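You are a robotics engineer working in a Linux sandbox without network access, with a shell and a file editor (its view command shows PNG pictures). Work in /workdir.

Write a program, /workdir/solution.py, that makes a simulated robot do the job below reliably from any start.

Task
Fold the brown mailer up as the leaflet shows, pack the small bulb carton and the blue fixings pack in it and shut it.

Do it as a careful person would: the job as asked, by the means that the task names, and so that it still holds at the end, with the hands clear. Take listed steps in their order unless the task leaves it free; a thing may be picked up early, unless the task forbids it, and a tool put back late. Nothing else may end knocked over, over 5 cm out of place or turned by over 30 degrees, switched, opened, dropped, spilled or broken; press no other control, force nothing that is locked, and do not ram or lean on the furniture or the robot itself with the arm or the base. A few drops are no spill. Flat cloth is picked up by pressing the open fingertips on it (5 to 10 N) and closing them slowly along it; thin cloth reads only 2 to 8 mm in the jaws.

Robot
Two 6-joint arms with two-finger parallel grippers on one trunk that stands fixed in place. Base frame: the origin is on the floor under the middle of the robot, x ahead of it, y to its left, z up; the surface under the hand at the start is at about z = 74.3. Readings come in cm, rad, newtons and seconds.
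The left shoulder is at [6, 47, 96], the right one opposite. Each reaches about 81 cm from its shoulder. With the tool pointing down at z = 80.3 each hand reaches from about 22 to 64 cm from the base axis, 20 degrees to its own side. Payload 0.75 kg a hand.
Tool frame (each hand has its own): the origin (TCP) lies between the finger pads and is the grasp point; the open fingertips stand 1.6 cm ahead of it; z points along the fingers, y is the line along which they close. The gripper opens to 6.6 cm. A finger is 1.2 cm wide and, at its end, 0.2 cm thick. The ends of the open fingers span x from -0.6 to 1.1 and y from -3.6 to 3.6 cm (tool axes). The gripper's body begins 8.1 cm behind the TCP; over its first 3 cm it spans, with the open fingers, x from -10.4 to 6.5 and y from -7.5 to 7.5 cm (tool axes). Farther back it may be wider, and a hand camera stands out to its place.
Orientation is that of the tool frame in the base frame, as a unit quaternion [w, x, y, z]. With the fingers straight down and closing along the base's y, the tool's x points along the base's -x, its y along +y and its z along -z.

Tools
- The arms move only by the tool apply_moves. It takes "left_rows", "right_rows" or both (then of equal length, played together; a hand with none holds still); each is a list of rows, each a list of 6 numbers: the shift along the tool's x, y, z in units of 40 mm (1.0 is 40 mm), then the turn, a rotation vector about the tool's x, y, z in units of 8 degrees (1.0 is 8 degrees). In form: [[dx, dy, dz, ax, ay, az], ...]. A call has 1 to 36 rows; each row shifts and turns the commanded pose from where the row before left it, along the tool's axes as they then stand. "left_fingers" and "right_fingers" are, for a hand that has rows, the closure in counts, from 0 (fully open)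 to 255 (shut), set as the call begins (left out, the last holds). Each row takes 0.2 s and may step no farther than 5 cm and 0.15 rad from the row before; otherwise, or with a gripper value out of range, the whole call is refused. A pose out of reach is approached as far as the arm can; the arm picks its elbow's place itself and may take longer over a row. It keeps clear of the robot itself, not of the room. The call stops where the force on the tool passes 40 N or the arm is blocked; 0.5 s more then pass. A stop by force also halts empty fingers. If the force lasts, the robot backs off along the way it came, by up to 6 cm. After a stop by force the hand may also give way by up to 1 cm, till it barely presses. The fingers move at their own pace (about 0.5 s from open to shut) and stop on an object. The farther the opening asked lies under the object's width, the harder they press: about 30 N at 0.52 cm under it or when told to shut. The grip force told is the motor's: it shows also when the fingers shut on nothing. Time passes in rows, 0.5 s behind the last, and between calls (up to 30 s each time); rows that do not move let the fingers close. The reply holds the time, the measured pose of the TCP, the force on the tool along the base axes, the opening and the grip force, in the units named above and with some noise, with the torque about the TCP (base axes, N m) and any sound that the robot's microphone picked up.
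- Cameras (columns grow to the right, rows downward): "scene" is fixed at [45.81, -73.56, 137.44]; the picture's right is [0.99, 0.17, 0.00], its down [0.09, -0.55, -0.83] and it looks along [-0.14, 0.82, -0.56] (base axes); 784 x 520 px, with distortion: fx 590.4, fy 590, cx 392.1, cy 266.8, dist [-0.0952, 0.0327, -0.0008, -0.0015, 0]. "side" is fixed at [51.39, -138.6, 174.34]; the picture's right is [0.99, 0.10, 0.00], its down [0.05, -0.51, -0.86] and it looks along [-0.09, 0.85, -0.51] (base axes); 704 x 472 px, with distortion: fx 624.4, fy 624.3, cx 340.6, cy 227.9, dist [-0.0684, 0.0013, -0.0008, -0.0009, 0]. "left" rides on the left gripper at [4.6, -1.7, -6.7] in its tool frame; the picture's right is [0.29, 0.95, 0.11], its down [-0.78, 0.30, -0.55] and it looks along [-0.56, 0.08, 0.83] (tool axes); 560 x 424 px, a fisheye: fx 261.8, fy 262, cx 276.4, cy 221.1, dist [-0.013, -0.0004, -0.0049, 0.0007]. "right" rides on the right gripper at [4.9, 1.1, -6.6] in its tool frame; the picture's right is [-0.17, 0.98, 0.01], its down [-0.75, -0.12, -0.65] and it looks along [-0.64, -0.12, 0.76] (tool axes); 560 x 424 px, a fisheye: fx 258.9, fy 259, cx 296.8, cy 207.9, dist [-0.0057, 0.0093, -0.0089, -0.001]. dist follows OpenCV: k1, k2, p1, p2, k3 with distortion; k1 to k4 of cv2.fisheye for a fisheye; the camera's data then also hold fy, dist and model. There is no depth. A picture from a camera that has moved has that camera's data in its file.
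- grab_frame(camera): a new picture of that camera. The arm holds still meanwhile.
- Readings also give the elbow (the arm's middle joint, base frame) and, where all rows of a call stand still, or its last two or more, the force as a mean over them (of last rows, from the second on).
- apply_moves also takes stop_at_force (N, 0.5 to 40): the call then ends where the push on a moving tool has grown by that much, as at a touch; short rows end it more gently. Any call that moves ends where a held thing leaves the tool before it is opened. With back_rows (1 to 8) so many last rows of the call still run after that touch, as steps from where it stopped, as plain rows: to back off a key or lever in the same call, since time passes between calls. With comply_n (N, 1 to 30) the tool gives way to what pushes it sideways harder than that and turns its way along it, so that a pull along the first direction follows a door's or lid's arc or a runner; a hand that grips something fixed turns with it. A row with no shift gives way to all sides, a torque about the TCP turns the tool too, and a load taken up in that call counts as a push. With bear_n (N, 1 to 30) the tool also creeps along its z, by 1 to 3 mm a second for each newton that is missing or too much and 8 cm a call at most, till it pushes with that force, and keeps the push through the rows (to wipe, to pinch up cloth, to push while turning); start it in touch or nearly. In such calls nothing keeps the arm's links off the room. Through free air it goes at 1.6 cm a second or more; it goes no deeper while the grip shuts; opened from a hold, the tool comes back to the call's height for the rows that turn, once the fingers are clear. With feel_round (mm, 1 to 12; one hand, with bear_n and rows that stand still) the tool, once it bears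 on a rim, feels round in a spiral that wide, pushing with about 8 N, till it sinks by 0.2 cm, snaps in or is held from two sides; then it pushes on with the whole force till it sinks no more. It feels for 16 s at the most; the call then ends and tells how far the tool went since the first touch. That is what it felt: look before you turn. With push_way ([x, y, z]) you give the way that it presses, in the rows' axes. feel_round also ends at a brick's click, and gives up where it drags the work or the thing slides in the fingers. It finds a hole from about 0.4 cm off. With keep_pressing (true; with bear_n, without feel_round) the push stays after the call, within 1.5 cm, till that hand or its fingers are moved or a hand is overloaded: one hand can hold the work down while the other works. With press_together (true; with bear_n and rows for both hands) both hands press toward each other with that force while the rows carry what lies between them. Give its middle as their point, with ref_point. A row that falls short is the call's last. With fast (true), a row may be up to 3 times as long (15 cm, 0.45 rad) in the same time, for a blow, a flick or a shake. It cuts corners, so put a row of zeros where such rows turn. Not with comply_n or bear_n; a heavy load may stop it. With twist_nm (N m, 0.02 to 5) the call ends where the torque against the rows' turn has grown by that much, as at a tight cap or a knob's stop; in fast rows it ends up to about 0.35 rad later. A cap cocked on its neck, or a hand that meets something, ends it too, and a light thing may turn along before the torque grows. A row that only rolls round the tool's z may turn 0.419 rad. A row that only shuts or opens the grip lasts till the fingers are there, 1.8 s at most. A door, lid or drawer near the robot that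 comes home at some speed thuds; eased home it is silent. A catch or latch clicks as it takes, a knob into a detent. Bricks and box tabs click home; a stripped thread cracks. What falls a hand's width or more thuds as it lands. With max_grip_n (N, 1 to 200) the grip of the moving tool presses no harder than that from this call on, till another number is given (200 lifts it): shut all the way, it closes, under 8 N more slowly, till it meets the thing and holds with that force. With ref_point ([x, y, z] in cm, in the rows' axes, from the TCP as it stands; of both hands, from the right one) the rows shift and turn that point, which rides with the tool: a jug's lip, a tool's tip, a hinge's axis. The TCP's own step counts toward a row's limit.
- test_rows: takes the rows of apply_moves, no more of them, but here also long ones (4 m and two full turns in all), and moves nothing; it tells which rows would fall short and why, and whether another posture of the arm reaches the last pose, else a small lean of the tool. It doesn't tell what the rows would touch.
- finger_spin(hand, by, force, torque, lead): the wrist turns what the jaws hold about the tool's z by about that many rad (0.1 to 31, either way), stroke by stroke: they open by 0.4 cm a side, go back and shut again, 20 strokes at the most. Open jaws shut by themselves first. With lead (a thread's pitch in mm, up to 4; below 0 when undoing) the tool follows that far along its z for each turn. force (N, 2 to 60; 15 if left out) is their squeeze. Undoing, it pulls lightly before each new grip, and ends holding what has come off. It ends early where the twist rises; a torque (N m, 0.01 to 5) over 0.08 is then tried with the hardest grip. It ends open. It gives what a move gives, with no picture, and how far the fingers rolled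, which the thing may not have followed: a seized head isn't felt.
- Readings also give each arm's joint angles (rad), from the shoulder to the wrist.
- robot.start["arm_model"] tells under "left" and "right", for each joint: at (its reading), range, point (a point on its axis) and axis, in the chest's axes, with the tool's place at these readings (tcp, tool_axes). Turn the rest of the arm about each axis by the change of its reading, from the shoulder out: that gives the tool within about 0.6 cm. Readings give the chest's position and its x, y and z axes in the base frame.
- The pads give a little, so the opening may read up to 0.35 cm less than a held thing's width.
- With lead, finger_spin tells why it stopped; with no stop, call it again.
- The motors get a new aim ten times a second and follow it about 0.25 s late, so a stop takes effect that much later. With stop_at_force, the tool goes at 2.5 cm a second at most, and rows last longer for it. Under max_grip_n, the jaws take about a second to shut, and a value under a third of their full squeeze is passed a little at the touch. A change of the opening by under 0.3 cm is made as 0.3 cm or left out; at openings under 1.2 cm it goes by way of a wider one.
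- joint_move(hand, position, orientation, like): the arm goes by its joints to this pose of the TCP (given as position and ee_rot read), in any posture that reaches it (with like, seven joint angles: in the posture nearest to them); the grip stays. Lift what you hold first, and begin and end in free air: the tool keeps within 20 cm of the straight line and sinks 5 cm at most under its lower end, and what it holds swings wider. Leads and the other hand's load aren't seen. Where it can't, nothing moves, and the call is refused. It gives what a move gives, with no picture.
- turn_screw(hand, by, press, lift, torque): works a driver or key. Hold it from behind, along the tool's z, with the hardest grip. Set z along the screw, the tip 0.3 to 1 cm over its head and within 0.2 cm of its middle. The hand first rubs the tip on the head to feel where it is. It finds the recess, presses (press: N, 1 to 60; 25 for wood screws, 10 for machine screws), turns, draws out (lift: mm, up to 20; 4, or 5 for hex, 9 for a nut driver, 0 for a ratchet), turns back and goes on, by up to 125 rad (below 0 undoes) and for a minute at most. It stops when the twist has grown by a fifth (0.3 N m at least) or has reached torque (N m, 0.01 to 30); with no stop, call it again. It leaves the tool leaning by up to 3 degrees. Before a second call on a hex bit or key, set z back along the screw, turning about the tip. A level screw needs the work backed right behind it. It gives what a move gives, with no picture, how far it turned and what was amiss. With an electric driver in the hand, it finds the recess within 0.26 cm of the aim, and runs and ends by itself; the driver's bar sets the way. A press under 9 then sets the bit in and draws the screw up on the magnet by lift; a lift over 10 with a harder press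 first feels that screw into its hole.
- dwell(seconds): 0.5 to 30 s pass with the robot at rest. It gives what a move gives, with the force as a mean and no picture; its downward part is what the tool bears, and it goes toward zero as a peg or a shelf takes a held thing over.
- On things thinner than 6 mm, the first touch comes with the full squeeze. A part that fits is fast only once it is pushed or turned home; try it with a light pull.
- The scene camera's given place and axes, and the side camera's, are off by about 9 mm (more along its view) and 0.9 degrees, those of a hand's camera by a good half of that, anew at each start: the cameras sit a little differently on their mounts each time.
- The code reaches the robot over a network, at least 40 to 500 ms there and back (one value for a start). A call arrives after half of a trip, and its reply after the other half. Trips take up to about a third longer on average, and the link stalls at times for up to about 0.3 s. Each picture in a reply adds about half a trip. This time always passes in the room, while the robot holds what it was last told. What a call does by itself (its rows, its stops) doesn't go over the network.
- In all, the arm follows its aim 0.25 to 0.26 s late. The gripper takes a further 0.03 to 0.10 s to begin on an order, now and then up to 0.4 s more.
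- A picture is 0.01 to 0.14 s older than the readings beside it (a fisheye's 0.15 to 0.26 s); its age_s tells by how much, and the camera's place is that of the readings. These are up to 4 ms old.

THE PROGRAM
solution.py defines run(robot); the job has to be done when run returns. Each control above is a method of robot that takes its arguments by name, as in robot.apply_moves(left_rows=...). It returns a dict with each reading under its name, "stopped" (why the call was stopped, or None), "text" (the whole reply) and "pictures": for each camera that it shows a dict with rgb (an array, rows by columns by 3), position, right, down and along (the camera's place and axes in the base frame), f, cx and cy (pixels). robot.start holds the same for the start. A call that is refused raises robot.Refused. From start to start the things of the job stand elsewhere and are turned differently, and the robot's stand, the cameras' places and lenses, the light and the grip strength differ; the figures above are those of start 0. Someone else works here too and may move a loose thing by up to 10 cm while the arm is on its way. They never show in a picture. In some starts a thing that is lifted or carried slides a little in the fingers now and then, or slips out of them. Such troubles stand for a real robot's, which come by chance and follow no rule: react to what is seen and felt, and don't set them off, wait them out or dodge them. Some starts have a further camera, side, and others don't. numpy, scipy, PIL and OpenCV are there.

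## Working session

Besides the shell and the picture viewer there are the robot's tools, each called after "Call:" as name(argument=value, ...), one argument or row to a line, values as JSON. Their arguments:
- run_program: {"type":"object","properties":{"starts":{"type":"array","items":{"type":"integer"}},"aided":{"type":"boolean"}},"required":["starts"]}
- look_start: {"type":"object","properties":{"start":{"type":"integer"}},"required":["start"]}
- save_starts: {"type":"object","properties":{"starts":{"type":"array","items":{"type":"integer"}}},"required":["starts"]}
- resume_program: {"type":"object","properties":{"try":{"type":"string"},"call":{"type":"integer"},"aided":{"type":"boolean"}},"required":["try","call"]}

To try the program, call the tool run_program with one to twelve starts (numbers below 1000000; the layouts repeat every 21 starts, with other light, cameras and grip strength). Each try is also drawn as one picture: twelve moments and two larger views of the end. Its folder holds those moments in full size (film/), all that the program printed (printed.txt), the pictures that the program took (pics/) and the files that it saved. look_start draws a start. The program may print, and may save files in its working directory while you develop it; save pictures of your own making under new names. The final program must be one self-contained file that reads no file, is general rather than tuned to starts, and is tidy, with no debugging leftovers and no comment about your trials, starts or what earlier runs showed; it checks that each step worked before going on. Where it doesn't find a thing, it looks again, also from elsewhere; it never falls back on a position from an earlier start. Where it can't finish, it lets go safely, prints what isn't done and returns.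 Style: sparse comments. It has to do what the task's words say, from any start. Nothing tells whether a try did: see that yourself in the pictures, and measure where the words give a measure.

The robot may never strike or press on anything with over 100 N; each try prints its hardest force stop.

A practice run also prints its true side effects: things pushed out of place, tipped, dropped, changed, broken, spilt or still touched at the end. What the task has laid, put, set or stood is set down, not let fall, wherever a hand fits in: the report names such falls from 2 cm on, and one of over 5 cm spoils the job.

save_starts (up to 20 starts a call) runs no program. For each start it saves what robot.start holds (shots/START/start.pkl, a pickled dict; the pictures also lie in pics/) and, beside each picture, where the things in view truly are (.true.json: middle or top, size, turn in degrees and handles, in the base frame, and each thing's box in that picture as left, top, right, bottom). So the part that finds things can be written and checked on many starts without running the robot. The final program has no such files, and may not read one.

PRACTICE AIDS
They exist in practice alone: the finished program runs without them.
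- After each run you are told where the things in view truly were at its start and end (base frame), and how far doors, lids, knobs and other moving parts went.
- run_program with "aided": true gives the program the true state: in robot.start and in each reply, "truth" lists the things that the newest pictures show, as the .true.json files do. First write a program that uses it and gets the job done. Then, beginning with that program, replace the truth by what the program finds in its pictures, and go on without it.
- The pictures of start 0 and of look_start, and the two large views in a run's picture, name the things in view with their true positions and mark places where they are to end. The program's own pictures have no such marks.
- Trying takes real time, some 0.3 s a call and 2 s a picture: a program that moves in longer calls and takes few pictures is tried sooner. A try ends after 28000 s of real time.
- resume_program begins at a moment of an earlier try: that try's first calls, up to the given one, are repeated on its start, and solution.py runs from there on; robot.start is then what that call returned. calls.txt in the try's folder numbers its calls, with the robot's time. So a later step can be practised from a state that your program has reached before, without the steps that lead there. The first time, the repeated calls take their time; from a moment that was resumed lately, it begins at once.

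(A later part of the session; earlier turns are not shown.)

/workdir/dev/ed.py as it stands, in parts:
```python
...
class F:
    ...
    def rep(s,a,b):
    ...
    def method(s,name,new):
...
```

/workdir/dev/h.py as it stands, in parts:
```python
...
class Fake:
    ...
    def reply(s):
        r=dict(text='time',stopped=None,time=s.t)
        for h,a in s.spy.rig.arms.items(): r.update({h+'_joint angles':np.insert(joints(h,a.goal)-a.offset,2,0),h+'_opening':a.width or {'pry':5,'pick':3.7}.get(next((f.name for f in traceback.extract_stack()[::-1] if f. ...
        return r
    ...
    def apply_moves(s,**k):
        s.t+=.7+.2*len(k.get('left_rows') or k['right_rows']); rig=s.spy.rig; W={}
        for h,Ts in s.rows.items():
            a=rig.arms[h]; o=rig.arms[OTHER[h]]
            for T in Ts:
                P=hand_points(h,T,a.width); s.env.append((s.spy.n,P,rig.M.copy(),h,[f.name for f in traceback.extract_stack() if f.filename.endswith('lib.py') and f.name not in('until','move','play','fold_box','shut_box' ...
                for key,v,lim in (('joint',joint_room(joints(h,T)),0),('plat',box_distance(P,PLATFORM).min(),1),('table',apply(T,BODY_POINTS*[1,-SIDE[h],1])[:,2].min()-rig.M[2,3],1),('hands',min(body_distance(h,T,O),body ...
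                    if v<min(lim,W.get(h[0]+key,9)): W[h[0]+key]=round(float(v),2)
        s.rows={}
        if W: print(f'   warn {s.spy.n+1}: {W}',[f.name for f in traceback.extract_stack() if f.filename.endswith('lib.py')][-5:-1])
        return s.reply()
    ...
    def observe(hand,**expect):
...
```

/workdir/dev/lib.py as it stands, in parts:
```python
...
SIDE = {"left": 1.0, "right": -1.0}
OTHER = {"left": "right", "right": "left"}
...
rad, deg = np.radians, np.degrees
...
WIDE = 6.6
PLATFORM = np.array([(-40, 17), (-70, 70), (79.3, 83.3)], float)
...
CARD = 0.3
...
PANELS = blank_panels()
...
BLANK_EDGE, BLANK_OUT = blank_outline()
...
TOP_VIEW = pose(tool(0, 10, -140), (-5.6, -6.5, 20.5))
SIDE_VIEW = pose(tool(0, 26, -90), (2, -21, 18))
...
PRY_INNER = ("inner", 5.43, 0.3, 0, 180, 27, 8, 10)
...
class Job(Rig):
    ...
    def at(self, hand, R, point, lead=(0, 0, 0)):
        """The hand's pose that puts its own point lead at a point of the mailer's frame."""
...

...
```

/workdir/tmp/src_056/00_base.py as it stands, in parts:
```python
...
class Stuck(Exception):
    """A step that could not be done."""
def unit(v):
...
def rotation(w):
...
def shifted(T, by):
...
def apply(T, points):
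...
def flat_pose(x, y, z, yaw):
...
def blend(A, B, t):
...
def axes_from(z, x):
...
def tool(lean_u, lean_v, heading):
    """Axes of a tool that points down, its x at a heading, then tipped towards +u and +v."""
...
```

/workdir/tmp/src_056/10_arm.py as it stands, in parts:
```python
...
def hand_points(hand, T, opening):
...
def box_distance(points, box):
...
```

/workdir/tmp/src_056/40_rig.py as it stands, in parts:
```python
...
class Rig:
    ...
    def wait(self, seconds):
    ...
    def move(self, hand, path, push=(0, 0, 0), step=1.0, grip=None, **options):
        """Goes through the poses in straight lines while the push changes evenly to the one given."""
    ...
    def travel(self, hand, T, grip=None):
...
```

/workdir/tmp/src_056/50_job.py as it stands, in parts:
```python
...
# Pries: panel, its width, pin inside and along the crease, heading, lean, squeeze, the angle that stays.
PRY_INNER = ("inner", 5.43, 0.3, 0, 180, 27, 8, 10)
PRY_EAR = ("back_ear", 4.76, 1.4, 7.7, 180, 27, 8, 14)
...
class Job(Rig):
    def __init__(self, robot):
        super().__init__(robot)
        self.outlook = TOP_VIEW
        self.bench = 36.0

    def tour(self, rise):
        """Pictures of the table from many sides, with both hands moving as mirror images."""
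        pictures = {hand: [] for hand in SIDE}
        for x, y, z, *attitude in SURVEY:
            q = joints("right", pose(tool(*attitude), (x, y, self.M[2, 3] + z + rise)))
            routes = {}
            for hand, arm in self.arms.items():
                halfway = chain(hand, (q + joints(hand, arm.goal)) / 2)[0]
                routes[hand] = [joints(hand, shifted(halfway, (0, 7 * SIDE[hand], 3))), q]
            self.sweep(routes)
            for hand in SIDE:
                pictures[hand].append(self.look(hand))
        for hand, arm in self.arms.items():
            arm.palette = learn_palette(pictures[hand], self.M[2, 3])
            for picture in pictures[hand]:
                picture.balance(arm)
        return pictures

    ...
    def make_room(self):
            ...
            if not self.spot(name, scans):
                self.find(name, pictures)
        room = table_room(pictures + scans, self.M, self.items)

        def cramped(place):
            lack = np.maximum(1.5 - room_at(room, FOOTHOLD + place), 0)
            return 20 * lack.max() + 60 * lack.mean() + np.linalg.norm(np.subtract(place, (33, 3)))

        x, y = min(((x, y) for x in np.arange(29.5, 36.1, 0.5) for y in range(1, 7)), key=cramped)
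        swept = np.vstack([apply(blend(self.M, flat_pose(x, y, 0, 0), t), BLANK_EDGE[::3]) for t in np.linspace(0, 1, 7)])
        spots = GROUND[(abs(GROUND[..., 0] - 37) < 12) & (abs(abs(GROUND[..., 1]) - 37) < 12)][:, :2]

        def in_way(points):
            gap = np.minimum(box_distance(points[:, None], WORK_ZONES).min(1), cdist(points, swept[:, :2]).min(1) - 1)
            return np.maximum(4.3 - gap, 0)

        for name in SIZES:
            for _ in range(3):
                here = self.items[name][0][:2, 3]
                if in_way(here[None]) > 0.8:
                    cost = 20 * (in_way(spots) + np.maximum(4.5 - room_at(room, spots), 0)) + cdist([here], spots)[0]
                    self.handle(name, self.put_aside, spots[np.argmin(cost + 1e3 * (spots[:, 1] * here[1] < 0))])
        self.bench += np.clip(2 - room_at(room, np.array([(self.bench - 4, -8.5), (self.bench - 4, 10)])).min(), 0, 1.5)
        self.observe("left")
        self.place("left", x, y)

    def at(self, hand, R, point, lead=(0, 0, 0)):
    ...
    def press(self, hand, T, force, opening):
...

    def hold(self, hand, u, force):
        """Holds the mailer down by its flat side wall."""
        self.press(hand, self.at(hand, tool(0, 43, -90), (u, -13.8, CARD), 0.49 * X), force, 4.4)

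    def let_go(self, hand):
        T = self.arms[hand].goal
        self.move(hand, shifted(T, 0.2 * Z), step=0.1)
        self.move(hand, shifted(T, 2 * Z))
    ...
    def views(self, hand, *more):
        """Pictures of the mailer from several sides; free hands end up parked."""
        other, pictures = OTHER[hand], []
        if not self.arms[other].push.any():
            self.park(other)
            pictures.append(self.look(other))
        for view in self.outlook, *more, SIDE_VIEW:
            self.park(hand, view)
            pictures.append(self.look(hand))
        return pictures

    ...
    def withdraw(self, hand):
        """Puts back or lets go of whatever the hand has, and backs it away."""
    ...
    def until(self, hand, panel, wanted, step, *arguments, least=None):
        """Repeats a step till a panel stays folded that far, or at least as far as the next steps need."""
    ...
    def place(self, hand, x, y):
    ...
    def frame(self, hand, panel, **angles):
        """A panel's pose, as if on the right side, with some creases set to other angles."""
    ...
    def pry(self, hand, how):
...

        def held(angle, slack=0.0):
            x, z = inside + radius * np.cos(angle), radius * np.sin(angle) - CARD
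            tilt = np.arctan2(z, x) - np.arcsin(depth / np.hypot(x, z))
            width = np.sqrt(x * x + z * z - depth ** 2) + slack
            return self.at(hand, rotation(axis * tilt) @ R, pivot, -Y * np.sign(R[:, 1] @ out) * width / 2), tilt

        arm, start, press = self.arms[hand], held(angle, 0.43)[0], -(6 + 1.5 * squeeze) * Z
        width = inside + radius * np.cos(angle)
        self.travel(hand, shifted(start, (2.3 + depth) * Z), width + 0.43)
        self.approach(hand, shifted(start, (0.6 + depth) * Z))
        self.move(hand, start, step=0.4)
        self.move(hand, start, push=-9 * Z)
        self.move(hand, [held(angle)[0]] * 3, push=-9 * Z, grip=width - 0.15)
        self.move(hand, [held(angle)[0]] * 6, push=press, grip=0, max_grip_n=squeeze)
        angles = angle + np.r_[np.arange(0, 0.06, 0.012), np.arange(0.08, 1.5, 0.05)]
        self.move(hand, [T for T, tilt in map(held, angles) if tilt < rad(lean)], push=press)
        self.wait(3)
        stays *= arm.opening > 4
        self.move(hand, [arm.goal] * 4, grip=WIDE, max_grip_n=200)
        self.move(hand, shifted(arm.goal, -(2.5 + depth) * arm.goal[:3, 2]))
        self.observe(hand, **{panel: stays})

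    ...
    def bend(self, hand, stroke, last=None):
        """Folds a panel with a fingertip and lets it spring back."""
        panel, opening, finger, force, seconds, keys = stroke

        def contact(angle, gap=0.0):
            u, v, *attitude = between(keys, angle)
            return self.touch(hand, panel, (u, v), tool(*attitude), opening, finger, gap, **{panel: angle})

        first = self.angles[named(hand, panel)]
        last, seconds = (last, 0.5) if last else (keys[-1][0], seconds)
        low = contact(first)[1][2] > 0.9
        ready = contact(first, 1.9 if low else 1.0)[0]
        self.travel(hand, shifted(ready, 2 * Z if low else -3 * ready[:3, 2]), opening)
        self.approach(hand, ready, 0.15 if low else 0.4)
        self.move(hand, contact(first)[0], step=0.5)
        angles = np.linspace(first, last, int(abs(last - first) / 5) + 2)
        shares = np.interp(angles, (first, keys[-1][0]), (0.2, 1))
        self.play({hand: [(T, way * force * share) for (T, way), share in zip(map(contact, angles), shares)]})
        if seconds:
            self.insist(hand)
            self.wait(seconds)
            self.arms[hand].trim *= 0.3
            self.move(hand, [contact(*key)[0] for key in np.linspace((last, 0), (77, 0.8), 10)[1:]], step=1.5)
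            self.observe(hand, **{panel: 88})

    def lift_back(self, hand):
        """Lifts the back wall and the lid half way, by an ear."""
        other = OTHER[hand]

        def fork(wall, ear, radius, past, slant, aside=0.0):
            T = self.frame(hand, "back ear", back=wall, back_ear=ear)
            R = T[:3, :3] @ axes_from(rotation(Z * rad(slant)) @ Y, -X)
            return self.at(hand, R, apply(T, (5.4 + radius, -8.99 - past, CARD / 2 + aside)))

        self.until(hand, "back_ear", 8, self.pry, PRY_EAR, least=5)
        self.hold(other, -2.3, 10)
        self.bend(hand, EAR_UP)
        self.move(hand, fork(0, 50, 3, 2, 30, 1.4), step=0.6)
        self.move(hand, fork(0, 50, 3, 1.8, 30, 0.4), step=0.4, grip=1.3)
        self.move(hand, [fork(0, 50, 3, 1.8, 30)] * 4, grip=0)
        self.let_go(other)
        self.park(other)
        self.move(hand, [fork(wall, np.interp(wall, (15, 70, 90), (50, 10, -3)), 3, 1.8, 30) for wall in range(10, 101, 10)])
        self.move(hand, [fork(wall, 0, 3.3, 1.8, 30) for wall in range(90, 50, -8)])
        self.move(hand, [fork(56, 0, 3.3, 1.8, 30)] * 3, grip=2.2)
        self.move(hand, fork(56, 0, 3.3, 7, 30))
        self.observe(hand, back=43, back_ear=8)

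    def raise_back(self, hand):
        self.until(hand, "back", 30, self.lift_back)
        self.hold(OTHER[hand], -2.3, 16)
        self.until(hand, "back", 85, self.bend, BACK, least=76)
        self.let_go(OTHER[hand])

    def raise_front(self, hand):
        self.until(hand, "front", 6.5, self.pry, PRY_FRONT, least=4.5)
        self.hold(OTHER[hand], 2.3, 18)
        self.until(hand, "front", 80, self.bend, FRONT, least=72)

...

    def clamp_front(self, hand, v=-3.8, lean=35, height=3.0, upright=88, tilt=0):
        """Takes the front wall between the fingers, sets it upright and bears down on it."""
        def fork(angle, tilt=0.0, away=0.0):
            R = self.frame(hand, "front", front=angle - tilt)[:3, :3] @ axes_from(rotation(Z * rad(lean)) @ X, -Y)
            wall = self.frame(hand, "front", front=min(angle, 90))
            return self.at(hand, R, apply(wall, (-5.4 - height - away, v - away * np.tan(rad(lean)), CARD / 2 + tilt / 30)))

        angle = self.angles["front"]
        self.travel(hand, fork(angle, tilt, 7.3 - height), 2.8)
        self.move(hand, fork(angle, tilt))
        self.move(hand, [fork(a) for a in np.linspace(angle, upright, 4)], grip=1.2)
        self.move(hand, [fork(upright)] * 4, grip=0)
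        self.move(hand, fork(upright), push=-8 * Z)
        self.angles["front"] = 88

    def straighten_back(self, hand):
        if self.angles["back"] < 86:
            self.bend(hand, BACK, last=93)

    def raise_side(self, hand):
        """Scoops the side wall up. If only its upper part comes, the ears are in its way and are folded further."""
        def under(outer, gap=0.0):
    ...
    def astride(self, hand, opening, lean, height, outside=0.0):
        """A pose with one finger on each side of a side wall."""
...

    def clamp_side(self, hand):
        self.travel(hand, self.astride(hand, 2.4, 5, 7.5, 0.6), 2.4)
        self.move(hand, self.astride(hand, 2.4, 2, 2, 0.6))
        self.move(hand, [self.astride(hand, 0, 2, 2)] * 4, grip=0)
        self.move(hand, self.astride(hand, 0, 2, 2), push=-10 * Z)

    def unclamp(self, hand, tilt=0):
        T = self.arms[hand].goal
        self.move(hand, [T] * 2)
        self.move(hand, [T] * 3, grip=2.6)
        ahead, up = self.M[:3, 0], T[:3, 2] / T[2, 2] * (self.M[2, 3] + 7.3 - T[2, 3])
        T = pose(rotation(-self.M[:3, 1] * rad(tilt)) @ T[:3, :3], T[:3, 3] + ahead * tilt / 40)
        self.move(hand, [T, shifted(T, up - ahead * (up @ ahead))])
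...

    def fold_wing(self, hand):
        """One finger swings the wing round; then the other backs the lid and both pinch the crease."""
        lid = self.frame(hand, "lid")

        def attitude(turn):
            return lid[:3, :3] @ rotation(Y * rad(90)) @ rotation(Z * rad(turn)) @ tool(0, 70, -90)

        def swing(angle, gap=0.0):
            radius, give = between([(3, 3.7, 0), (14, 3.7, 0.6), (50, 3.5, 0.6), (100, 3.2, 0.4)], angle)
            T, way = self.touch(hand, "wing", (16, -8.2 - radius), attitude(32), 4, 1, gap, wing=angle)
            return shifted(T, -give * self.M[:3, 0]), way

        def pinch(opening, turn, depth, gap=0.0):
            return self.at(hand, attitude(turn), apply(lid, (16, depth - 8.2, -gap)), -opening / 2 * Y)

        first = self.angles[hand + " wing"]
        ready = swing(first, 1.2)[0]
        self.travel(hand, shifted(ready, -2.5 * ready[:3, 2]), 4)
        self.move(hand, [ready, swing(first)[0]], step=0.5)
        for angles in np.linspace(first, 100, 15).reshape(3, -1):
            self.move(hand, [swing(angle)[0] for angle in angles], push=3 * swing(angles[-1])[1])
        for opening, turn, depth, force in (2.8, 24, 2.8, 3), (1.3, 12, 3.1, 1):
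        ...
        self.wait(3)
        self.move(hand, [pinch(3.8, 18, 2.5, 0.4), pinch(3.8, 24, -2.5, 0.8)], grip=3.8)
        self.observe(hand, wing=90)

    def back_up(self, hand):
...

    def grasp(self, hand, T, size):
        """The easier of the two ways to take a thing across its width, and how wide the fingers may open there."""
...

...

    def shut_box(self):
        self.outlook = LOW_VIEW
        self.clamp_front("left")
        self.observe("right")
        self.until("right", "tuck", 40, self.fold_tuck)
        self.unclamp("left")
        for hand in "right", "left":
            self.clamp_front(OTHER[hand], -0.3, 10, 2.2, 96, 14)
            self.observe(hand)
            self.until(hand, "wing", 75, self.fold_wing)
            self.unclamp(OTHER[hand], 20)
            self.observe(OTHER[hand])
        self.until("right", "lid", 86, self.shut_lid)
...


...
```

```bash
cd /workdir/dev; python - <<'E'
from ed import F
f=F('50_job')
f.rep('''        self.outlook = TOP_VIEW
        self.bench = 36.0
''','''        self.station, self.bench = None, 36.0
''')
f.rep("for view in self.outlook, *more, SIDE_VIEW:","for view in TOP_VIEW, *more, SIDE_VIEW:")
f.rep('''        x, y = min(((x, y) for x in np.arange(29.5, 36.1, 0.5) for y in range(1, 7)), key=cramped)
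        swept = np.vstack([apply(blend(self.M, flat_pose(x, y, 0, 0), t), BLANK_EDGE[::3]) for t in np.linspace(0, 1, 7)])
''','''        self.station = min(((x, y) for x in np.arange(29.5, 36.1, 0.5) for y in range(1, 7)), key=cramped)
        goal = flat_pose(*self.station, 0, 0)
        swept = np.vstack([apply(blend(self.M, goal, t), BLANK_EDGE[::3]) for t in np.linspace(0, 1, 7)])
''')
f.rep('''        self.place("left", x, y)
''','''        self.place("left", *self.station)
''')
f.method('hold','''
    def hold(self, hand, u, force):
        """Holds the mailer down by its flat side wall."""
        T = self.at(hand, tool(0, 43, -90), (u, -14.6, CARD), 0.49 * X)
        too_near = max(2.8 - box_distance(hand_points(hand, T, WIDE), PLATFORM).min(), 0)
        self.press(hand, shifted(T, too_near * self.M[:3, 0]), force, 6.2)
''')
f.rep("self.hold(other, -2.3, 10)","self.hold(other, -1.4, 10)")
f.rep("self.hold(OTHER[hand], -2.3, 16)","self.hold(OTHER[hand], -1.4, 16)")
f.rep("self.hold(OTHER[hand], 2.3, 18)","self.hold(OTHER[hand], 1.4, 19)")
f.rep('PRY_INNER = ("inner", 5.43, 0.3,','PRY_INNER = ("inner", 5.43, 0.4,')
f.rep('''        self.move(hand, [held(angle)[0]] * 3, push=-9 * Z, grip=width - 0.15)
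''','''        self.move(hand, [held(angle)[0]] * 2, push=2.5 * inward - 9 * Z)
        self.move(hand, [held(angle)[0]] * 3, push=arm.push, grip=width - 0.15)
''')
f.rep('''        width = inside + radius * np.cos(angle)
        self.travel(hand, shifted(start,''','''        width, inward = inside + radius * np.cos(angle), unit((held(angle)[0] - start)[:3, 3])
        self.travel(hand, shifted(start,''')
f.rep('''        self.move(hand, [arm.goal] * 4, grip=WIDE, max_grip_n=200)
        self.move(hand, shifted(arm.goal, -(2.5 + depth) * arm.goal[:3, 2]))
''','''        self.move(hand, [arm.goal] * 3 + [shifted(arm.goal, 0.3 * Z)], grip=arm.opening + 0.1)
        self.move(hand, [arm.goal] * 2 + [shifted(arm.goal, -(2.3 + depth) * arm.goal[:3, 2])], grip=WIDE, max_grip_n=200)
''')
f.rep('''            self.observe(hand, **{panel: 88})
''','''            ears = {f"{side} {panel} ear": -10 for side in SIDE if panel in PANELS}
            self.observe(hand, **{panel: 88}, **ears)
''')
f.method('clamp_front','''
    def clamp_front(self, hand, v=-3.8, lean=35, height=3.0, upright=88, tilt=0):
        """Takes the front wall between the fingers, sets it upright and bears down on it."""
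        def fork(angle, tilt=0.0, away=0.0):
            R = self.frame(hand, "front", front=angle - tilt)[:3, :3] @ axes_from(rotation(Z * rad(lean)) @ X, -Y)
            wall = self.frame(hand, "front", front=min(angle, 90))
            return self.at(hand, R, apply(wall, (-5.4 - height - away, v - away * np.tan(rad(lean)), CARD / 2 + tilt / 30)))

        for _ in range(3):
            angle = self.angles["front"]
            self.travel(hand, fork(angle, tilt, 7.3 - height), 2.8)
            self.move(hand, fork(angle, tilt))
            self.move(hand, [fork(a) for a in np.linspace(angle, upright, 4)], grip=1.2)
            self.move(hand, [fork(upright)] * 4, grip=0)
            if 0.08 < self.arms[hand].opening < 0.7:
                self.angles["front"] = 88
                return self.move(hand, fork(upright), push=-8 * Z)
            self.unclamp(hand)
            self.observe(hand)
        raise Stuck("the front wall could not be taken")
''')
f.method('clamp_side','''
    def clamp_side(self, hand):
        for _ in range(3):
            self.travel(hand, self.astride(hand, 2.4, 5, 7.5, 0.6), 2.4)
            self.move(hand, self.astride(hand, 2.4, 2, 2, 0.6))
            self.move(hand, [self.astride(hand, 0, 2, 2)] * 4, grip=0)
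            if 0.4 < self.arms[hand].opening < 1.5:
                return self.move(hand, self.astride(hand, 0, 2, 2), push=-10 * Z)
            self.unclamp(hand)
            self.observe(hand)
        raise Stuck("the side wall could not be taken")
''')
f.rep('''    def fold_wing(self, hand):
        """One finger''','''    def swing_wing(self, hand):
        """One finger''')
f.rep('''        self.observe(hand, wing=90)
''','''
    def fold_wing(self, hand):
        self.clamp_front(OTHER[hand], -0.3, 10, 2.2, 96, 14)
        try:
            self.swing_wing(hand)
        except Stuck:
            self.withdraw(hand)
        self.unclamp(OTHER[hand], 20)
        self.observe(OTHER[hand], **{hand + " wing": 95})
''')
f.rep('''        for hand in SIDE:
            self.until(hand, "inner", 6, self.pry, PRY_INNER, least=4)
''','''        for hand in SIDE:
            self.until(hand, "inner", 6, self.pry, PRY_INNER, least=4)
            self.place(hand, *self.station)
''')
f.method('shut_box','''
    def shut_box(self):
        self.clamp_front("left")
        self.until("right", "tuck", 40, self.fold_tuck)
        self.unclamp("left")
        for hand in "right", "left":
            self.until(hand, "wing", 80, self.fold_wing, least=70)
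        self.until("right", "lid", 66, self.shut_lid)
        self.until("right", "lid", 83, self.press_lid)
        if self.angles["tuck"] < 45:
            raise Stuck("the tuck is not behind the front wall")
''')
f.rep('''    def grasp(self, hand, T, size):''','''    def press_lid(self, hand):
        way = [self.at(hand, tool(15, 12, -90), apply(self.frame(hand, "lid", lid=lid), (20, 0, 0)))
               for lid in np.linspace(self.angles["lid"] - 8, 92, 10)]
        self.travel(hand, way[0], 0)
        self.move(hand, way, push=-9 * Z)
        self.wait(2)
        self.move(hand, way[::-2])
        self.observe(hand, lid=90, tuck=90)

    def grasp(self, hand, T, size):''')
E
sed -i "s/{'pry':5,'pick':3.7}.get(next((f.name for f in traceback.extract_stack()\[::-1\] if f.name in('pry','pick')),0),0)/{'pry':5,'pick':3.7,'clamp_front':.2,'clamp_side':.8}.get(next((f.name for f in traceback.extract_stack()[::-1] if f.name in('pry','pick','clamp_front','clamp_side')),0),0)/" h.py; grep -c clamp_side h.py; ./full 11 | tail -20
```

```text
1
cal True [ 0. -0.  0.]
   warn 144: {'ljoint': -0.01} ['raise_back', 'until', 'lift_back', 'move']
   warn 145: {'ltable': 0.88} ['raise_back', 'until', 'lift_back', 'move']
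   warn 146: {'ltable': 0.8} ['raise_back', 'until', 'lift_back', 'move']
   warn 147: {'ltable': 0.8} ['raise_back', 'until', 'lift_back', 'move']
   warn 150: {'ltable': 0.8} ['views', 'park', 'travel', 'move']
   warn 161: {'ltable': 0.91} ['until', 'bend', 'approach', 'move']
   warn 162: {'ltable': 0.91} ['raise_back', 'until', 'bend', 'move']
   warn 163: {'ltable': 0.91} ['raise_walls', 'raise_back', 'until', 'bend']
The mailer is folded, packed and shut. Not all four tabs were heard to click.
calls 676 time 1248
```

Call:
run_program(
  starts=[13,11,2,9],
  aided=true,
)

```text
start 13: the program ran to its end; ended at 1317 s after 665 calls; force stops 0; side effects: none; picture: runs/057_start13/film.png
truly, at the start (base frame, cm): brown mailer middle [40.1, -15.9, 73.7], turned -113.0 degrees; small bulb carton middle [39.7, -43.0, 75.1], turned -37.0 degrees; brown mailer inside top [40.4, -16.0, 73.8], turned -113.0 degrees; blue fixings pack middle [41.2, 19.9, 74.4], turned -65.0 degrees; brown mailer right outer wall middle [35.3, -27.1, 73.7], turned to -0.0 degrees (shut 90.0, open 0.0); brown mailer right wall top middle [34.0, -30.1, 73.7], turned to 0.0 degrees (shut 90.0, open 0.0); brown mailer right front ear middle [28.1, -23.1, 73.7], turned to -0.0 degrees (shut 90.0, open 0.0); brown mailer left front ear middle [37.0, -2.2, 73.7], turned to -0.0 degrees (shut 90.0, open 0.0); brown mailer right inner wall middle [32.8, -33.0, 73.7], turned to 0.0 degrees (shut 90.0, open 0.0); brown mailer right back ear middle [43.1, -29.5, 73.7], turned to 0.0 degrees (shut 90.0, open 0.0); brown mailer front wall middle [32.5, -12.6, 73.7], turned to 0.0 degrees (shut 90.0, open 0.0); brown mailer back wall middle [47.7, -19.1, 73.7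], turned to -0.0 degrees (shut 90.0, open 0.0); brown mailer left outer wall middle [44.9, -4.6, 73.7], turned to -0.0 degrees (shut 90.0, open 0.0); brown mailer left wall top middle [46.1, -1.6, 73.7], turned to 0.0 degrees (shut 90.0, open 0.0); brown mailer left inner wall middle [47.4, 1.3, 73.7], turned to 0.0 degrees (shut 90.0, open 0.0); brown mailer right lid wing middle [51.2, -31.8, 73.7], turned to 0.0 degrees (shut 90.0, open 0.0)
truly, at the end (base frame, cm): brown mailer middle [34.7, -0.1, 73.7], turned -82.0 degrees; small bulb carton middle [35.7, -4.4, 75.4], turned -172.0 degrees; brown mailer inside top [35.1, 0.0, 73.8], turned -82.0 degrees; blue fixings pack middle [34.8, 3.3, 74.7], turned -173.0 degrees; brown mailer right wall top middle [36.0, -9.0, 79.6], turned to 80.2 degrees (shut 90.0, open 0.0); brown mailer left wall top middle [33.4, 8.9, 79.5], turned to 84.3 degrees (shut 90.0, open 0.0); brown mailer left back ear middle [36.3, 9.3, 76.4], turned to 89.5 degrees (shut 90.0, open 0.0); brown mailer right outer wall middle [36.1, -9.3, 76.6], turned to 89.6 degrees (shut 90.0, open 0.0); brown mailer left outer wall middle [33.3, 9.2, 76.6], turned to 89.5 degrees (shut 90.0, open 0.0); brown mailer right inner wall middle [36.0, -8.6, 76.8], turned to 99.0 degrees (shut 90.0, open 0.0); brown mailer right lid wing middle [35.9, -8.0, 77.2], turned to 94.9 degrees (shut 90.0, open 0.0); brown mailer right front ear middle [33.0, -9.4, 76.5], turned to 89.5 degrees (shut 90.0, open 0.0); brown mailer left inner wall middle [33.4, 8.5, 76.7], turned to 95.0 degrees (shut 90.0, open 0.0); brown mailer left lid wing middle [33.6, 7.9, 77.2], turned to 95.3 degrees (shut 90.0, open 0.0); brown mailer right back ear middle [39.0, -8.5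, 76.4], turned to 89.5 degrees (shut 90.0, open 0.0); brown mailer left front ear middle [30.3, 8.4, 76.5], turned to 89.5 degrees (shut 90.0, open 0.0)
truly, parts that move: brown mailer right outer wall turns from 90 (shut) to 0 (open) degrees: -0 at the start, -0.1 to 90.5 on the way, 89.6 at the end; brown mailer right wall top turns from 90 (shut) to 0 (open) degrees: 0 at the start, -0.1 to 99 on the way, 80.2 at the end; brown mailer right front ear turns from 90 (shut) to 0 (open) degrees: -0 at the start, -44.9 to 158.9 on the way, 89.5 at the end; brown mailer left front ear turns from 90 (shut) to 0 (open) degrees: -0 at the start, -44.9 to 157.3 on the way, 89.5 at the end; brown mailer right inner wall turns from 90 (shut) to 0 (open) degrees: 0 at the start, 0 to 103.8 on the way, 99 at the end; brown mailer right back ear turns from 90 (shut) to 0 (open) degrees: 0 at the start, -27.8 to 154 on the way, 89.5 at the end; brown mailer front wall turns from 90 (shut) to 0 (open) degrees: 0 at the start, 0 to 152.6 on the way, 89.2 at the end; brown mailer back wall turns from 90 (shut) to 0 (open) degrees: -0 at the start, -0 to 148 on the way, 91.3 at the end

start 11: the program ran to its end; ended at 1344 s after 674 calls; force stops 0; side effects: none; picture: runs/057_start11/film.png
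truly, at the start (base frame, cm): brown mailer middle [30.1, -8.8, 73.3], turned -118.0 degrees; small bulb carton middle [27.6, -40.5, 74.7], turned -124.0 degrees; brown mailer inside top [30.4, -9.0, 73.4], turned -118.0 degrees; blue fixings pack middle [28.1, 16.6, 74.0], turned -138.0 degrees; brown mailer left outer wall middle [35.8, 2.0, 73.3], turned to -0.0 degrees (shut 90.0, open 0.0); brown mailer left wall top middle [37.4, 4.9, 73.3], turned to 0.0 degrees (shut 90.0, open 0.0); brown mailer left inner wall middle [38.9, 7.7, 73.3], turned to 0.0 degrees (shut 90.0, open 0.0); brown mailer left front ear middle [28.2, 5.1, 73.3], turned to -0.0 degrees (shut 90.0, open 0.0); brown mailer left back ear middle [42.6, -2.6, 73.3], turned to 0.0 degrees (shut 90.0, open 0.0); brown mailer front wall middle [22.8, -4.9, 73.3], turned to 0.0 degrees (shut 90.0, open 0.0); brown mailer back wall middle [37.4, -12.7, 73.3], turned to -0.0 degrees (shut 90.0, open 0.0); brown mailer left lid wing middle [49.5, -7.5, 73.3], turned to 0.0 degrees (shut 90.0, open 0.0); brown mailer lid middle [44.6, -16.6, 73.3], turned to -0.0 degrees (shut 90.0, open 0.0); brown mailer right outer wall middle [24.3, -19.6, 73.3], turned to -0.0 degrees (shut 90.0, open 0.0); brown mailer right front ear middle [17.5, -15.0, 73.3], turned to -0.0 degrees (shut 90.0, open 0.0); brown mailer right back ear middle [31.9, -22.7, 73.3], turned to 0.0 degrees (shut 90.0, open 0.0)
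truly, at the end (base frame, cm): brown mailer middle [34.4, 0.0, 73.3], turned -83.0 degrees; small bulb carton middle [35.1, -3.9, 75.0], turned 7.0 degrees; brown mailer inside top [34.8, 0.1, 73.4], turned -83.0 degrees; blue fixings pack middle [34.6, 4.1, 74.3], turned 6.0 degrees; brown mailer right wall top middle [35.5, -8.9, 79.2], turned to 80.1 degrees (shut 90.0, open 0.0); brown mailer left wall top middle [33.3, 9.0, 79.1], turned to 85.1 degrees (shut 90.0, open 0.0); brown mailer right outer wall middle [35.6, -9.3, 76.2], turned to 89.6 degrees (shut 90.0, open 0.0); brown mailer right inner wall middle [35.5, -8.6, 76.4], turned to 99.0 degrees (shut 90.0, open 0.0); brown mailer right lid wing middle [35.5, -8.0, 76.8], turned to 92.9 degrees (shut 90.0, open 0.0); brown mailer left back ear middle [36.3, 9.3, 76.0], turned to 89.5 degrees (shut 90.0, open 0.0); brown mailer right back ear middle [38.5, -8.6, 76.0], turned to 89.5 degrees (shut 90.0, open 0.0); brown mailer right front ear middle [32.5, -9.3, 76.1], turned to 89.5 degrees (shut 90.0, open 0.0); brown mailer left outer wall middle [33.3, 9.3, 76.2], turned to 89.5 degrees (shut 90.0, open 0.0); brown mailer left inner wall middle [33.4, 8.6, 76.3], turned to 94.2 degrees (shut 90.0, open 0.0); brown mailer left lid wing middle [33.5, 8.0, 76.8], turned to 94.4 degrees (shut 90.0, open 0.0); brown mailer left front ear middle [30.3, 8.6, 76.1], turned to 89.5 degrees (shut 90.0, open 0.0)
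truly, parts that move: brown mailer left outer wall turns from 90 (shut) to 0 (open) degrees: -0 at the start, -0.4 to 90.5 on the way, 89.5 at the end; brown mailer left wall top turns from 90 (shut) to 0 (open) degrees: 0 at the start, -0.5 to 98.9 on the way, 85.1 at the end; brown mailer left inner wall turns from 90 (shut) to 0 (open) degrees: 0 at the start, 0 to 104.4 on the way, 94.2 at the end; brown mailer left front ear turns from 90 (shut) to 0 (open) degrees: -0 at the start, -26.1 to 153.8 on the way, 89.5 at the end; brown mailer left back ear turns from 90 (shut) to 0 (open) degrees: 0 at the start, -22.9 to 156.3 on the way, 89.5 at the end; brown mailer front wall turns from 90 (shut) to 0 (open) degrees: 0 at the start, 0 to 147.4 on the way, 89.2 at the end; brown mailer back wall turns from 90 (shut) to 0 (open) degrees: -0 at the start, -0 to 145.6 on the way, 91.2 at the end; brown mailer left lid wing turns from 90 (shut) to 0 (open) degrees: 0 at the start, 0 to 163.8 on the way, 94.4 at the end

start 2: the program ran to its end; ended at 1307 s after 661 calls; force stops 0; side effects: none; picture: runs/057_start2/film.png
truly, at the start (base frame, cm): brown mailer middle [33.3, -1.0, 73.2], turned -65.0 degrees; small bulb carton middle [38.0, -36.3, 74.7], turned -70.0 degrees; brown mailer inside top [33.7, -0.8, 73.4], turned -65.0 degrees; blue fixings pack middle [36.0, 22.6, 74.0], turned -109.0 degrees; brown mailer right inner wall middle [41.3, -17.9, 73.2], turned to 0.0 degrees (shut 90.0, open 0.0); brown mailer left back ear middle [35.8, 12.8, 73.2], turned to 0.0 degrees (shut 90.0, open 0.0); brown mailer right wall top middle [39.9, -15.0, 73.2], turned to 0.0 degrees (shut 90.0, open 0.0); brown mailer right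 front ear middle [30.8, -14.8, 73.2], turned to -0.0 degrees (shut 90.0, open 0.0); brown mailer left outer wall middle [28.0, 10.1, 73.2], turned to -0.0 degrees (shut 90.0, open 0.0); brown mailer right outer wall middle [38.5, -12.1, 73.2], turned to -0.0 degrees (shut 90.0, open 0.0); brown mailer left wall top middle [26.6, 13.0, 73.2], turned to 0.0 degrees (shut 90.0, open 0.0); brown mailer left inner wall middle [25.3, 15.9, 73.2], turned to 0.0 degrees (shut 90.0, open 0.0); brown mailer back wall middle [40.8, 2.6, 73.2], turned to -0.0 degrees (shut 90.0, open 0.0); brown mailer left lid wing middle [43.8, 15.4, 73.2], turned to 0.0 degrees (shut 90.0, open 0.0); brown mailer left front ear middle [21.0, 5.8, 73.2], turned to -0.0 degrees (shut 90.0, open 0.0); brown mailer lid middle [48.1, 6.1, 73.2], turned to -0.0 degrees (shut 90.0, open 0.0)
truly, at the end (base frame, cm): brown mailer middle [34.8, -0.2, 73.2], turned -82.0 degrees; small bulb carton middle [36.0, -4.5, 75.0], turned -174.0 degrees; brown mailer inside top [35.2, -0.1, 73.4], turned -82.0 degrees; blue fixings pack middle [35.1, 3.3, 74.3], turned -174.0 degrees; brown mailer right wall top middle [36.1, -9.1, 79.1], turned to 80.5 degrees (shut 90.0, open 0.0); brown mailer left wall top middle [33.6, 8.8, 79.1], turned to 84.2 degrees (shut 90.0, open 0.0); brown mailer right outer wall middle [36.1, -9.4, 76.2], turned to 89.6 degrees (shut 90.0, open 0.0); brown mailer left back ear middle [36.6, 9.2, 76.0], turned to 89.5 degrees (shut 90.0, open 0.0); brown mailer right inner wall middle [36.0, -8.7, 76.3], turned to 98.7 degrees (shut 90.0, open 0.0); brown mailer right lid wing middle [36.0, -8.2, 76.7], turned to 92.8 degrees (shut 90.0, open 0.0); brown mailer left outer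 wall middle [33.6, 9.1, 76.2], turned to 89.5 degrees (shut 90.0, open 0.0); brown mailer right front ear middle [33.0, -9.5, 76.0], turned to 89.5 degrees (shut 90.0, open 0.0); brown mailer right back ear middle [39.0, -8.7, 76.0], turned to 89.5 degrees (shut 90.0, open 0.0); brown mailer left inner wall middle [33.7, 8.4, 76.3], turned to 95.1 degrees (shut 90.0, open 0.0); brown mailer left lid wing middle [33.8, 7.8, 76.7], turned to 95.1 degrees (shut 90.0, open 0.0); brown mailer left front ear middle [30.6, 8.3, 76.0], turned to 89.5 degrees (shut 90.0, open 0.0)
truly, parts that move: brown mailer right inner wall turns from 90 (shut) to 0 (open) degrees: 0 at the start, 0 to 106.9 on the way, 98.7 at the end; brown mailer left back ear turns from 90 (shut) to 0 (open) degrees: 0 at the start, -27.8 to 154.8 on the way, 89.5 at the end; brown mailer right wall top turns from 90 (shut) to 0 (open) degrees: 0 at the start, 0 to 99 on the way, 80.5 at the end; brown mailer right front ear turns from 90 (shut) to 0 (open) degrees: -0 at the start, -20.7 to 159.6 on the way, 89.5 at the end; brown mailer left outer wall turns from 90 (shut) to 0 (open) degrees: -0 at the start, -0.1 to 90.5 on the way, 89.5 at the end; brown mailer right outer wall turns from 90 (shut) to 0 (open) degrees: -0 at the start, -0.1 to 90.5 on the way, 89.6 at the end; brown mailer left wall top turns from 90 (shut) to 0 (open) degrees: 0 at the start, -1.9 to 99.3 on the way, 84.2 at the end; brown mailer left inner wall turns from 90 (shut) to 0 (open) degrees: 0 at the start, 0 to 108.2 on the way, 95.1 at the end

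start 9: the program ran to its end; ended at 324 s after 174 calls; force stops 0; side effects: none; picture: runs/057_start9/film.png
truly, at the start (base frame, cm): brown mailer middle [26.9, 7.7, 73.3], turned -122.0 degrees; small bulb carton middle [32.7, -26.1, 74.8], turned -56.0 degrees; brown mailer inside top [27.2, 7.4, 73.5], turned -122.0 degrees; blue fixings pack middle [25.6, 40.4, 74.1], turned -38.0 degrees; brown mailer right lid wing middle [35.4, -9.9, 73.3], turned to 0.0 degrees (shut 90.0, open 0.0); brown mailer right back ear middle [27.8, -6.3, 73.3], turned to 0.0 degrees (shut 90.0, open 0.0); brown mailer lid middle [40.8, -1.1, 73.3], turned to -0.0 degrees (shut 90.0, open 0.0); brown mailer back wall middle [33.9, 3.2, 73.3], turned to -0.0 degrees (shut 90.0, open 0.0); brown mailer tuck flap middle [47.4, -5.3, 73.3], turned to -0.0 degrees (shut 90.0, open 0.0); brown mailer right outer wall middle [20.4, -2.7, 73.3], turned to -0.0 degrees (shut 90.0, open 0.0); brown mailer right wall top middle [18.7, -5.4, 73.3], turned to 0.0 degrees (shut 90.0, open 0.0); brown mailer right inner wall middle [17.0, -8.1, 73.3], turned to 0.0 degrees (shut 90.0, open 0.0); brown mailer left lid wing middle [46.4, 7.6, 73.3], turned to 0.0 degrees (shut 90.0, open 0.0); brown mailer left back ear middle [39.9, 12.9, 73.3], turned to 0.0 degrees (shut 90.0, open 0.0); amber bulb middle [47.8, 56.6, 76.2], turned -93.0 degrees; brown mailer left inner wall middle [36.9, 23.4, 73.3], turned to 0.0 degrees (shut 90.0, open 0.0)
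truly, at the end (base frame, cm): brown mailer middle [29.1, 3.9, 73.3], turned -105.0 degrees; small bulb carton middle [27.6, -29.4, 74.8], turned -56.0 degrees; brown mailer inside top [29.4, 3.8, 73.5], turned -105.0 degrees; blue fixings pack middle [25.6, 40.4, 74.1], turned -38.0 degrees; brown mailer left inner wall middle [34.0, 21.9, 73.3], turned to -0.0 degrees (shut 90.0, open 0.0); brown mailer left wall top middle [33.1, 18.8, 73.3], turned to 0.1 degrees (shut 90.0, open 0.0); brown mailer left outer wall middle [32.3, 15.7, 73.3], turned to -0.0 degrees (shut 90.0, open 0.0); brown mailer right back ear middle [34.0, -9.2, 73.3], turned to 0.0 degrees (shut 90.0, open 0.0); brown mailer right inner wall middle [24.2, -14.1, 73.3], turned to -0.0 degrees (shut 90.0, open 0.0); brown mailer left front ear middle [24.2, 17.0, 73.3], turned to 0.0 degrees (shut 90.0, open 0.0); brown mailer left back ear middle [39.9, 12.7, 73.3], turned to 0.0 degrees (shut 90.0, open 0.0); brown mailer right lid wing middle [42.3, -10.4, 73.3], turned to 0.0 degrees (shut 90.0, open 0.0); brown mailer right wall top middle [25.0, -11.1, 73.3], turned to 0.1 degrees (shut 90.0, open 0.0); brown mailer right outer wall middle [25.9, -7.9, 73.3], turned to 0.0 degrees (shut 90.0, open 0.0); brown mailer left lid wing middle [47.7, 9.5, 73.3], turned to 0.0 degrees (shut 90.0, open 0.0); brown mailer right front ear middle [18.2, -5.0, 73.3], turned to 0.0 degrees (shut 90.0, open 0.0)
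truly, parts that move: brown mailer right lid wing turns from 90 (shut) to 0 (open) degrees: 0 at the start, 0 to 0 on the way, 0 at the end; brown mailer right back ear turns from 90 (shut) to 0 (open) degrees: 0 at the start, 0 to 0 on the way, 0 at the end; brown mailer lid turns from 90 (shut) to 0 (open) degrees: -0 at the start, -0 to -0 on the way, 0 at the end; brown mailer back wall turns from 90 (shut) to 0 (open) degrees: -0 at the start, -0 to -0 on the way, -0 at the end; brown mailer tuck flap turns from 90 (shut) to 0 (open) degrees: -0 at the start, -0 to -0 on the way, 0 at the end; brown mailer right outer wall turns from 90 (shut) to 0 (open) degrees: -0 at the start, -0 to -0 on the way, 0 at the end; brown mailer right wall top turns from 90 (shut) to 0 (open) degrees: 0 at the start, 0 to 0.1 on the way, 0.1 at the end; brown mailer right inner wall turns from 90 (shut) to 0 (open) degrees: 0 at the start, 0 to 0 on the way, -0 at the end
```

```bash
cd /workdir && dev/o
```

```text
== runs/057_start11
cal True [ 0.4 0.1 -0. ]|36 rton28,-41|36 pack29,17|38 pack29,17|49 pack29,33|56 make_room|75 place|94 place|115 pry li11|136 pry ri11|155 pry lbe14|184 lift_back B42|205 bend B87|228 place moved -1.8,-0.1,6|248 place|267 pry F11|288 bend moved 6.0,-0.4,20 F29 li10/0|300 bend F85/88 rbe-10/-4|322 place|339 bend rbe93/91|352 bend rfe91|365 fold_sides|381 bend lbe93/90|394 bend lfe93|409 bend B87|422 raise_side lo37 lt-4/1 li19/9|! 437 [lock_side] click, click|446 lock_side lo90|459 fold_sides|472 raise_side ro41|! 484 [lock_side] left|! 488 [lock_side] click, click|498 lock_side ro87/90 rt71/80|510 fold_sides|512 rton28,-41|526 rton36,-4|533 pack li100/94|535 pack29,33|553 pack36,4|560 pack|579 fold_tuck T53|! 596 [swing_wing] left|611 fold_wing rw90/93|639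 fold_wing lw97/94|674 shut_lid moved -1.3,-0.4,6 L86/91|The mailer is folded, packed and shut.
== runs/057_start13
cal True [0. 0.4 0.1]|36 rton40,-43|36 pack41,20|38 pack41,20|49 pack29,33|56 make_room|75 place moved 1.9,0.9,-6|94 place|113 pry li10|133 pry ri10|153 pry lbe13/15|181 lift_back B42|200 bend B89 rfe7/1|222 place|240 pry F13/10|259 bend moved 5.9,-0.6,20 F31 li9/1|271 bend moved 1.4,-0.2,4 F76/86|286 bend F86/91|308 place|325 bend rbe95/92|! 328 [approach] right hand OOR: row 4 (row 4: the arm would meet the robots body; short by 0.3 cm and 0.0 rad)|! 329 [approach] right hand OOR: row 9 (row 9: the arm would meet the robots body; short by 0.4 cm and 0.0 rad)|! 330 [approach] right hand OOR: row 9 (row 9: the arm would meet the robots body; short by 0.5 cm and 0.0 rad)|! 331 [approach] right hand OOR: row 10 (row 10: the arm would meet the robots body; short by 0.6 cm and 0.0 rad)|342 bend rfe97|355 fold_sides|368 bend lbe95/92|382 bend lfe95|395 bend B89 rbe85/92|407 raise_side lo3/-0|420 raise_side lo39 lt-7/1 li22/9|! 432 [lock_side] left|! 436 [lock_side] click, click|445 lock_side lo89|459 fold_sides|472 raise_side ro41 rt-7/1 ri20/12|! 484 [lock_side] left|! 488 [lock_side] click, click|497 lock_side ro88|509 fold_sides|511 rton40,-43|527 rton36,-4|534 pack|536 pack29,33|552 pack36,3|559 pack|578 fold_tuck T55|608 fold_wing rw93|635 fold_wing lw96|665 shut_lid moved -1.0,0.2,9 L86/91|The mailer is folded, packed and shut.
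== runs/057_start2
cal True [ 0.3 0. -0. ]|36 rton38,-36|36 pack36,23|38 pack36,23|49 pack28,33|56 make_room|75 place|94 pry li12|113 pry ri12|132 pry lbe14|160 lift_back B44|179 bend B88|201 place|220 pry F13|241 bend moved 5.6,-0.7,20 F31 li12/2|256 bend moved 1.4,-0.0,3 F85|278 place moved 1.1,-0.6,6|297 place|315 bend rbe89|328 bend ERR -0.4,0.0,1 rfe46/93|341 bend rfe99/96|354 fold_sides|367 bend lbe93|382 bend lfe91|397 bend B89|411 raise_side lo41|! 423 [lock_side] left|! 427 [lock_side] click, click|437 lock_side lo87/90 lt72/80|450 fold_sides|464 raise_side ro40|! 476 [lock_side] left|! 480 [lock_side] click, click|490 lock_side ro88|503 fold_sides|505 rton38,-36|520 rton37,-4|527 pack|529 pack28,33|545 pack37,3|552 pack|571 fold_tuck T54|601 fold_wing rw93|628 fold_wing lw92/95|661 shut_lid moved -1.0,-0.0,9 L86/91|The mailer is folded, packed and shut.
== runs/057_start9
cal True [0.7 0.1 0.1]|36 rton33,-26|36 pack26,41|38 rton33,-26|49 rton28,-29|56 make_room|75 place moved -3.4,0.4,-16|94 place moved -3.4,1.4,-16|113 place moved -3.2,1.1,-16|132 place moved -3.3,1.1,-16|151 place moved -3.1,0.9,-16|170 place moved -3.3,1.1,-15|Stopped: the mailer does not slide into place. Not done: laying the mailer ready, raising the front and back walls, folding the side walls, packing the bulb carton, packing the fixings pack, shutting 
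```

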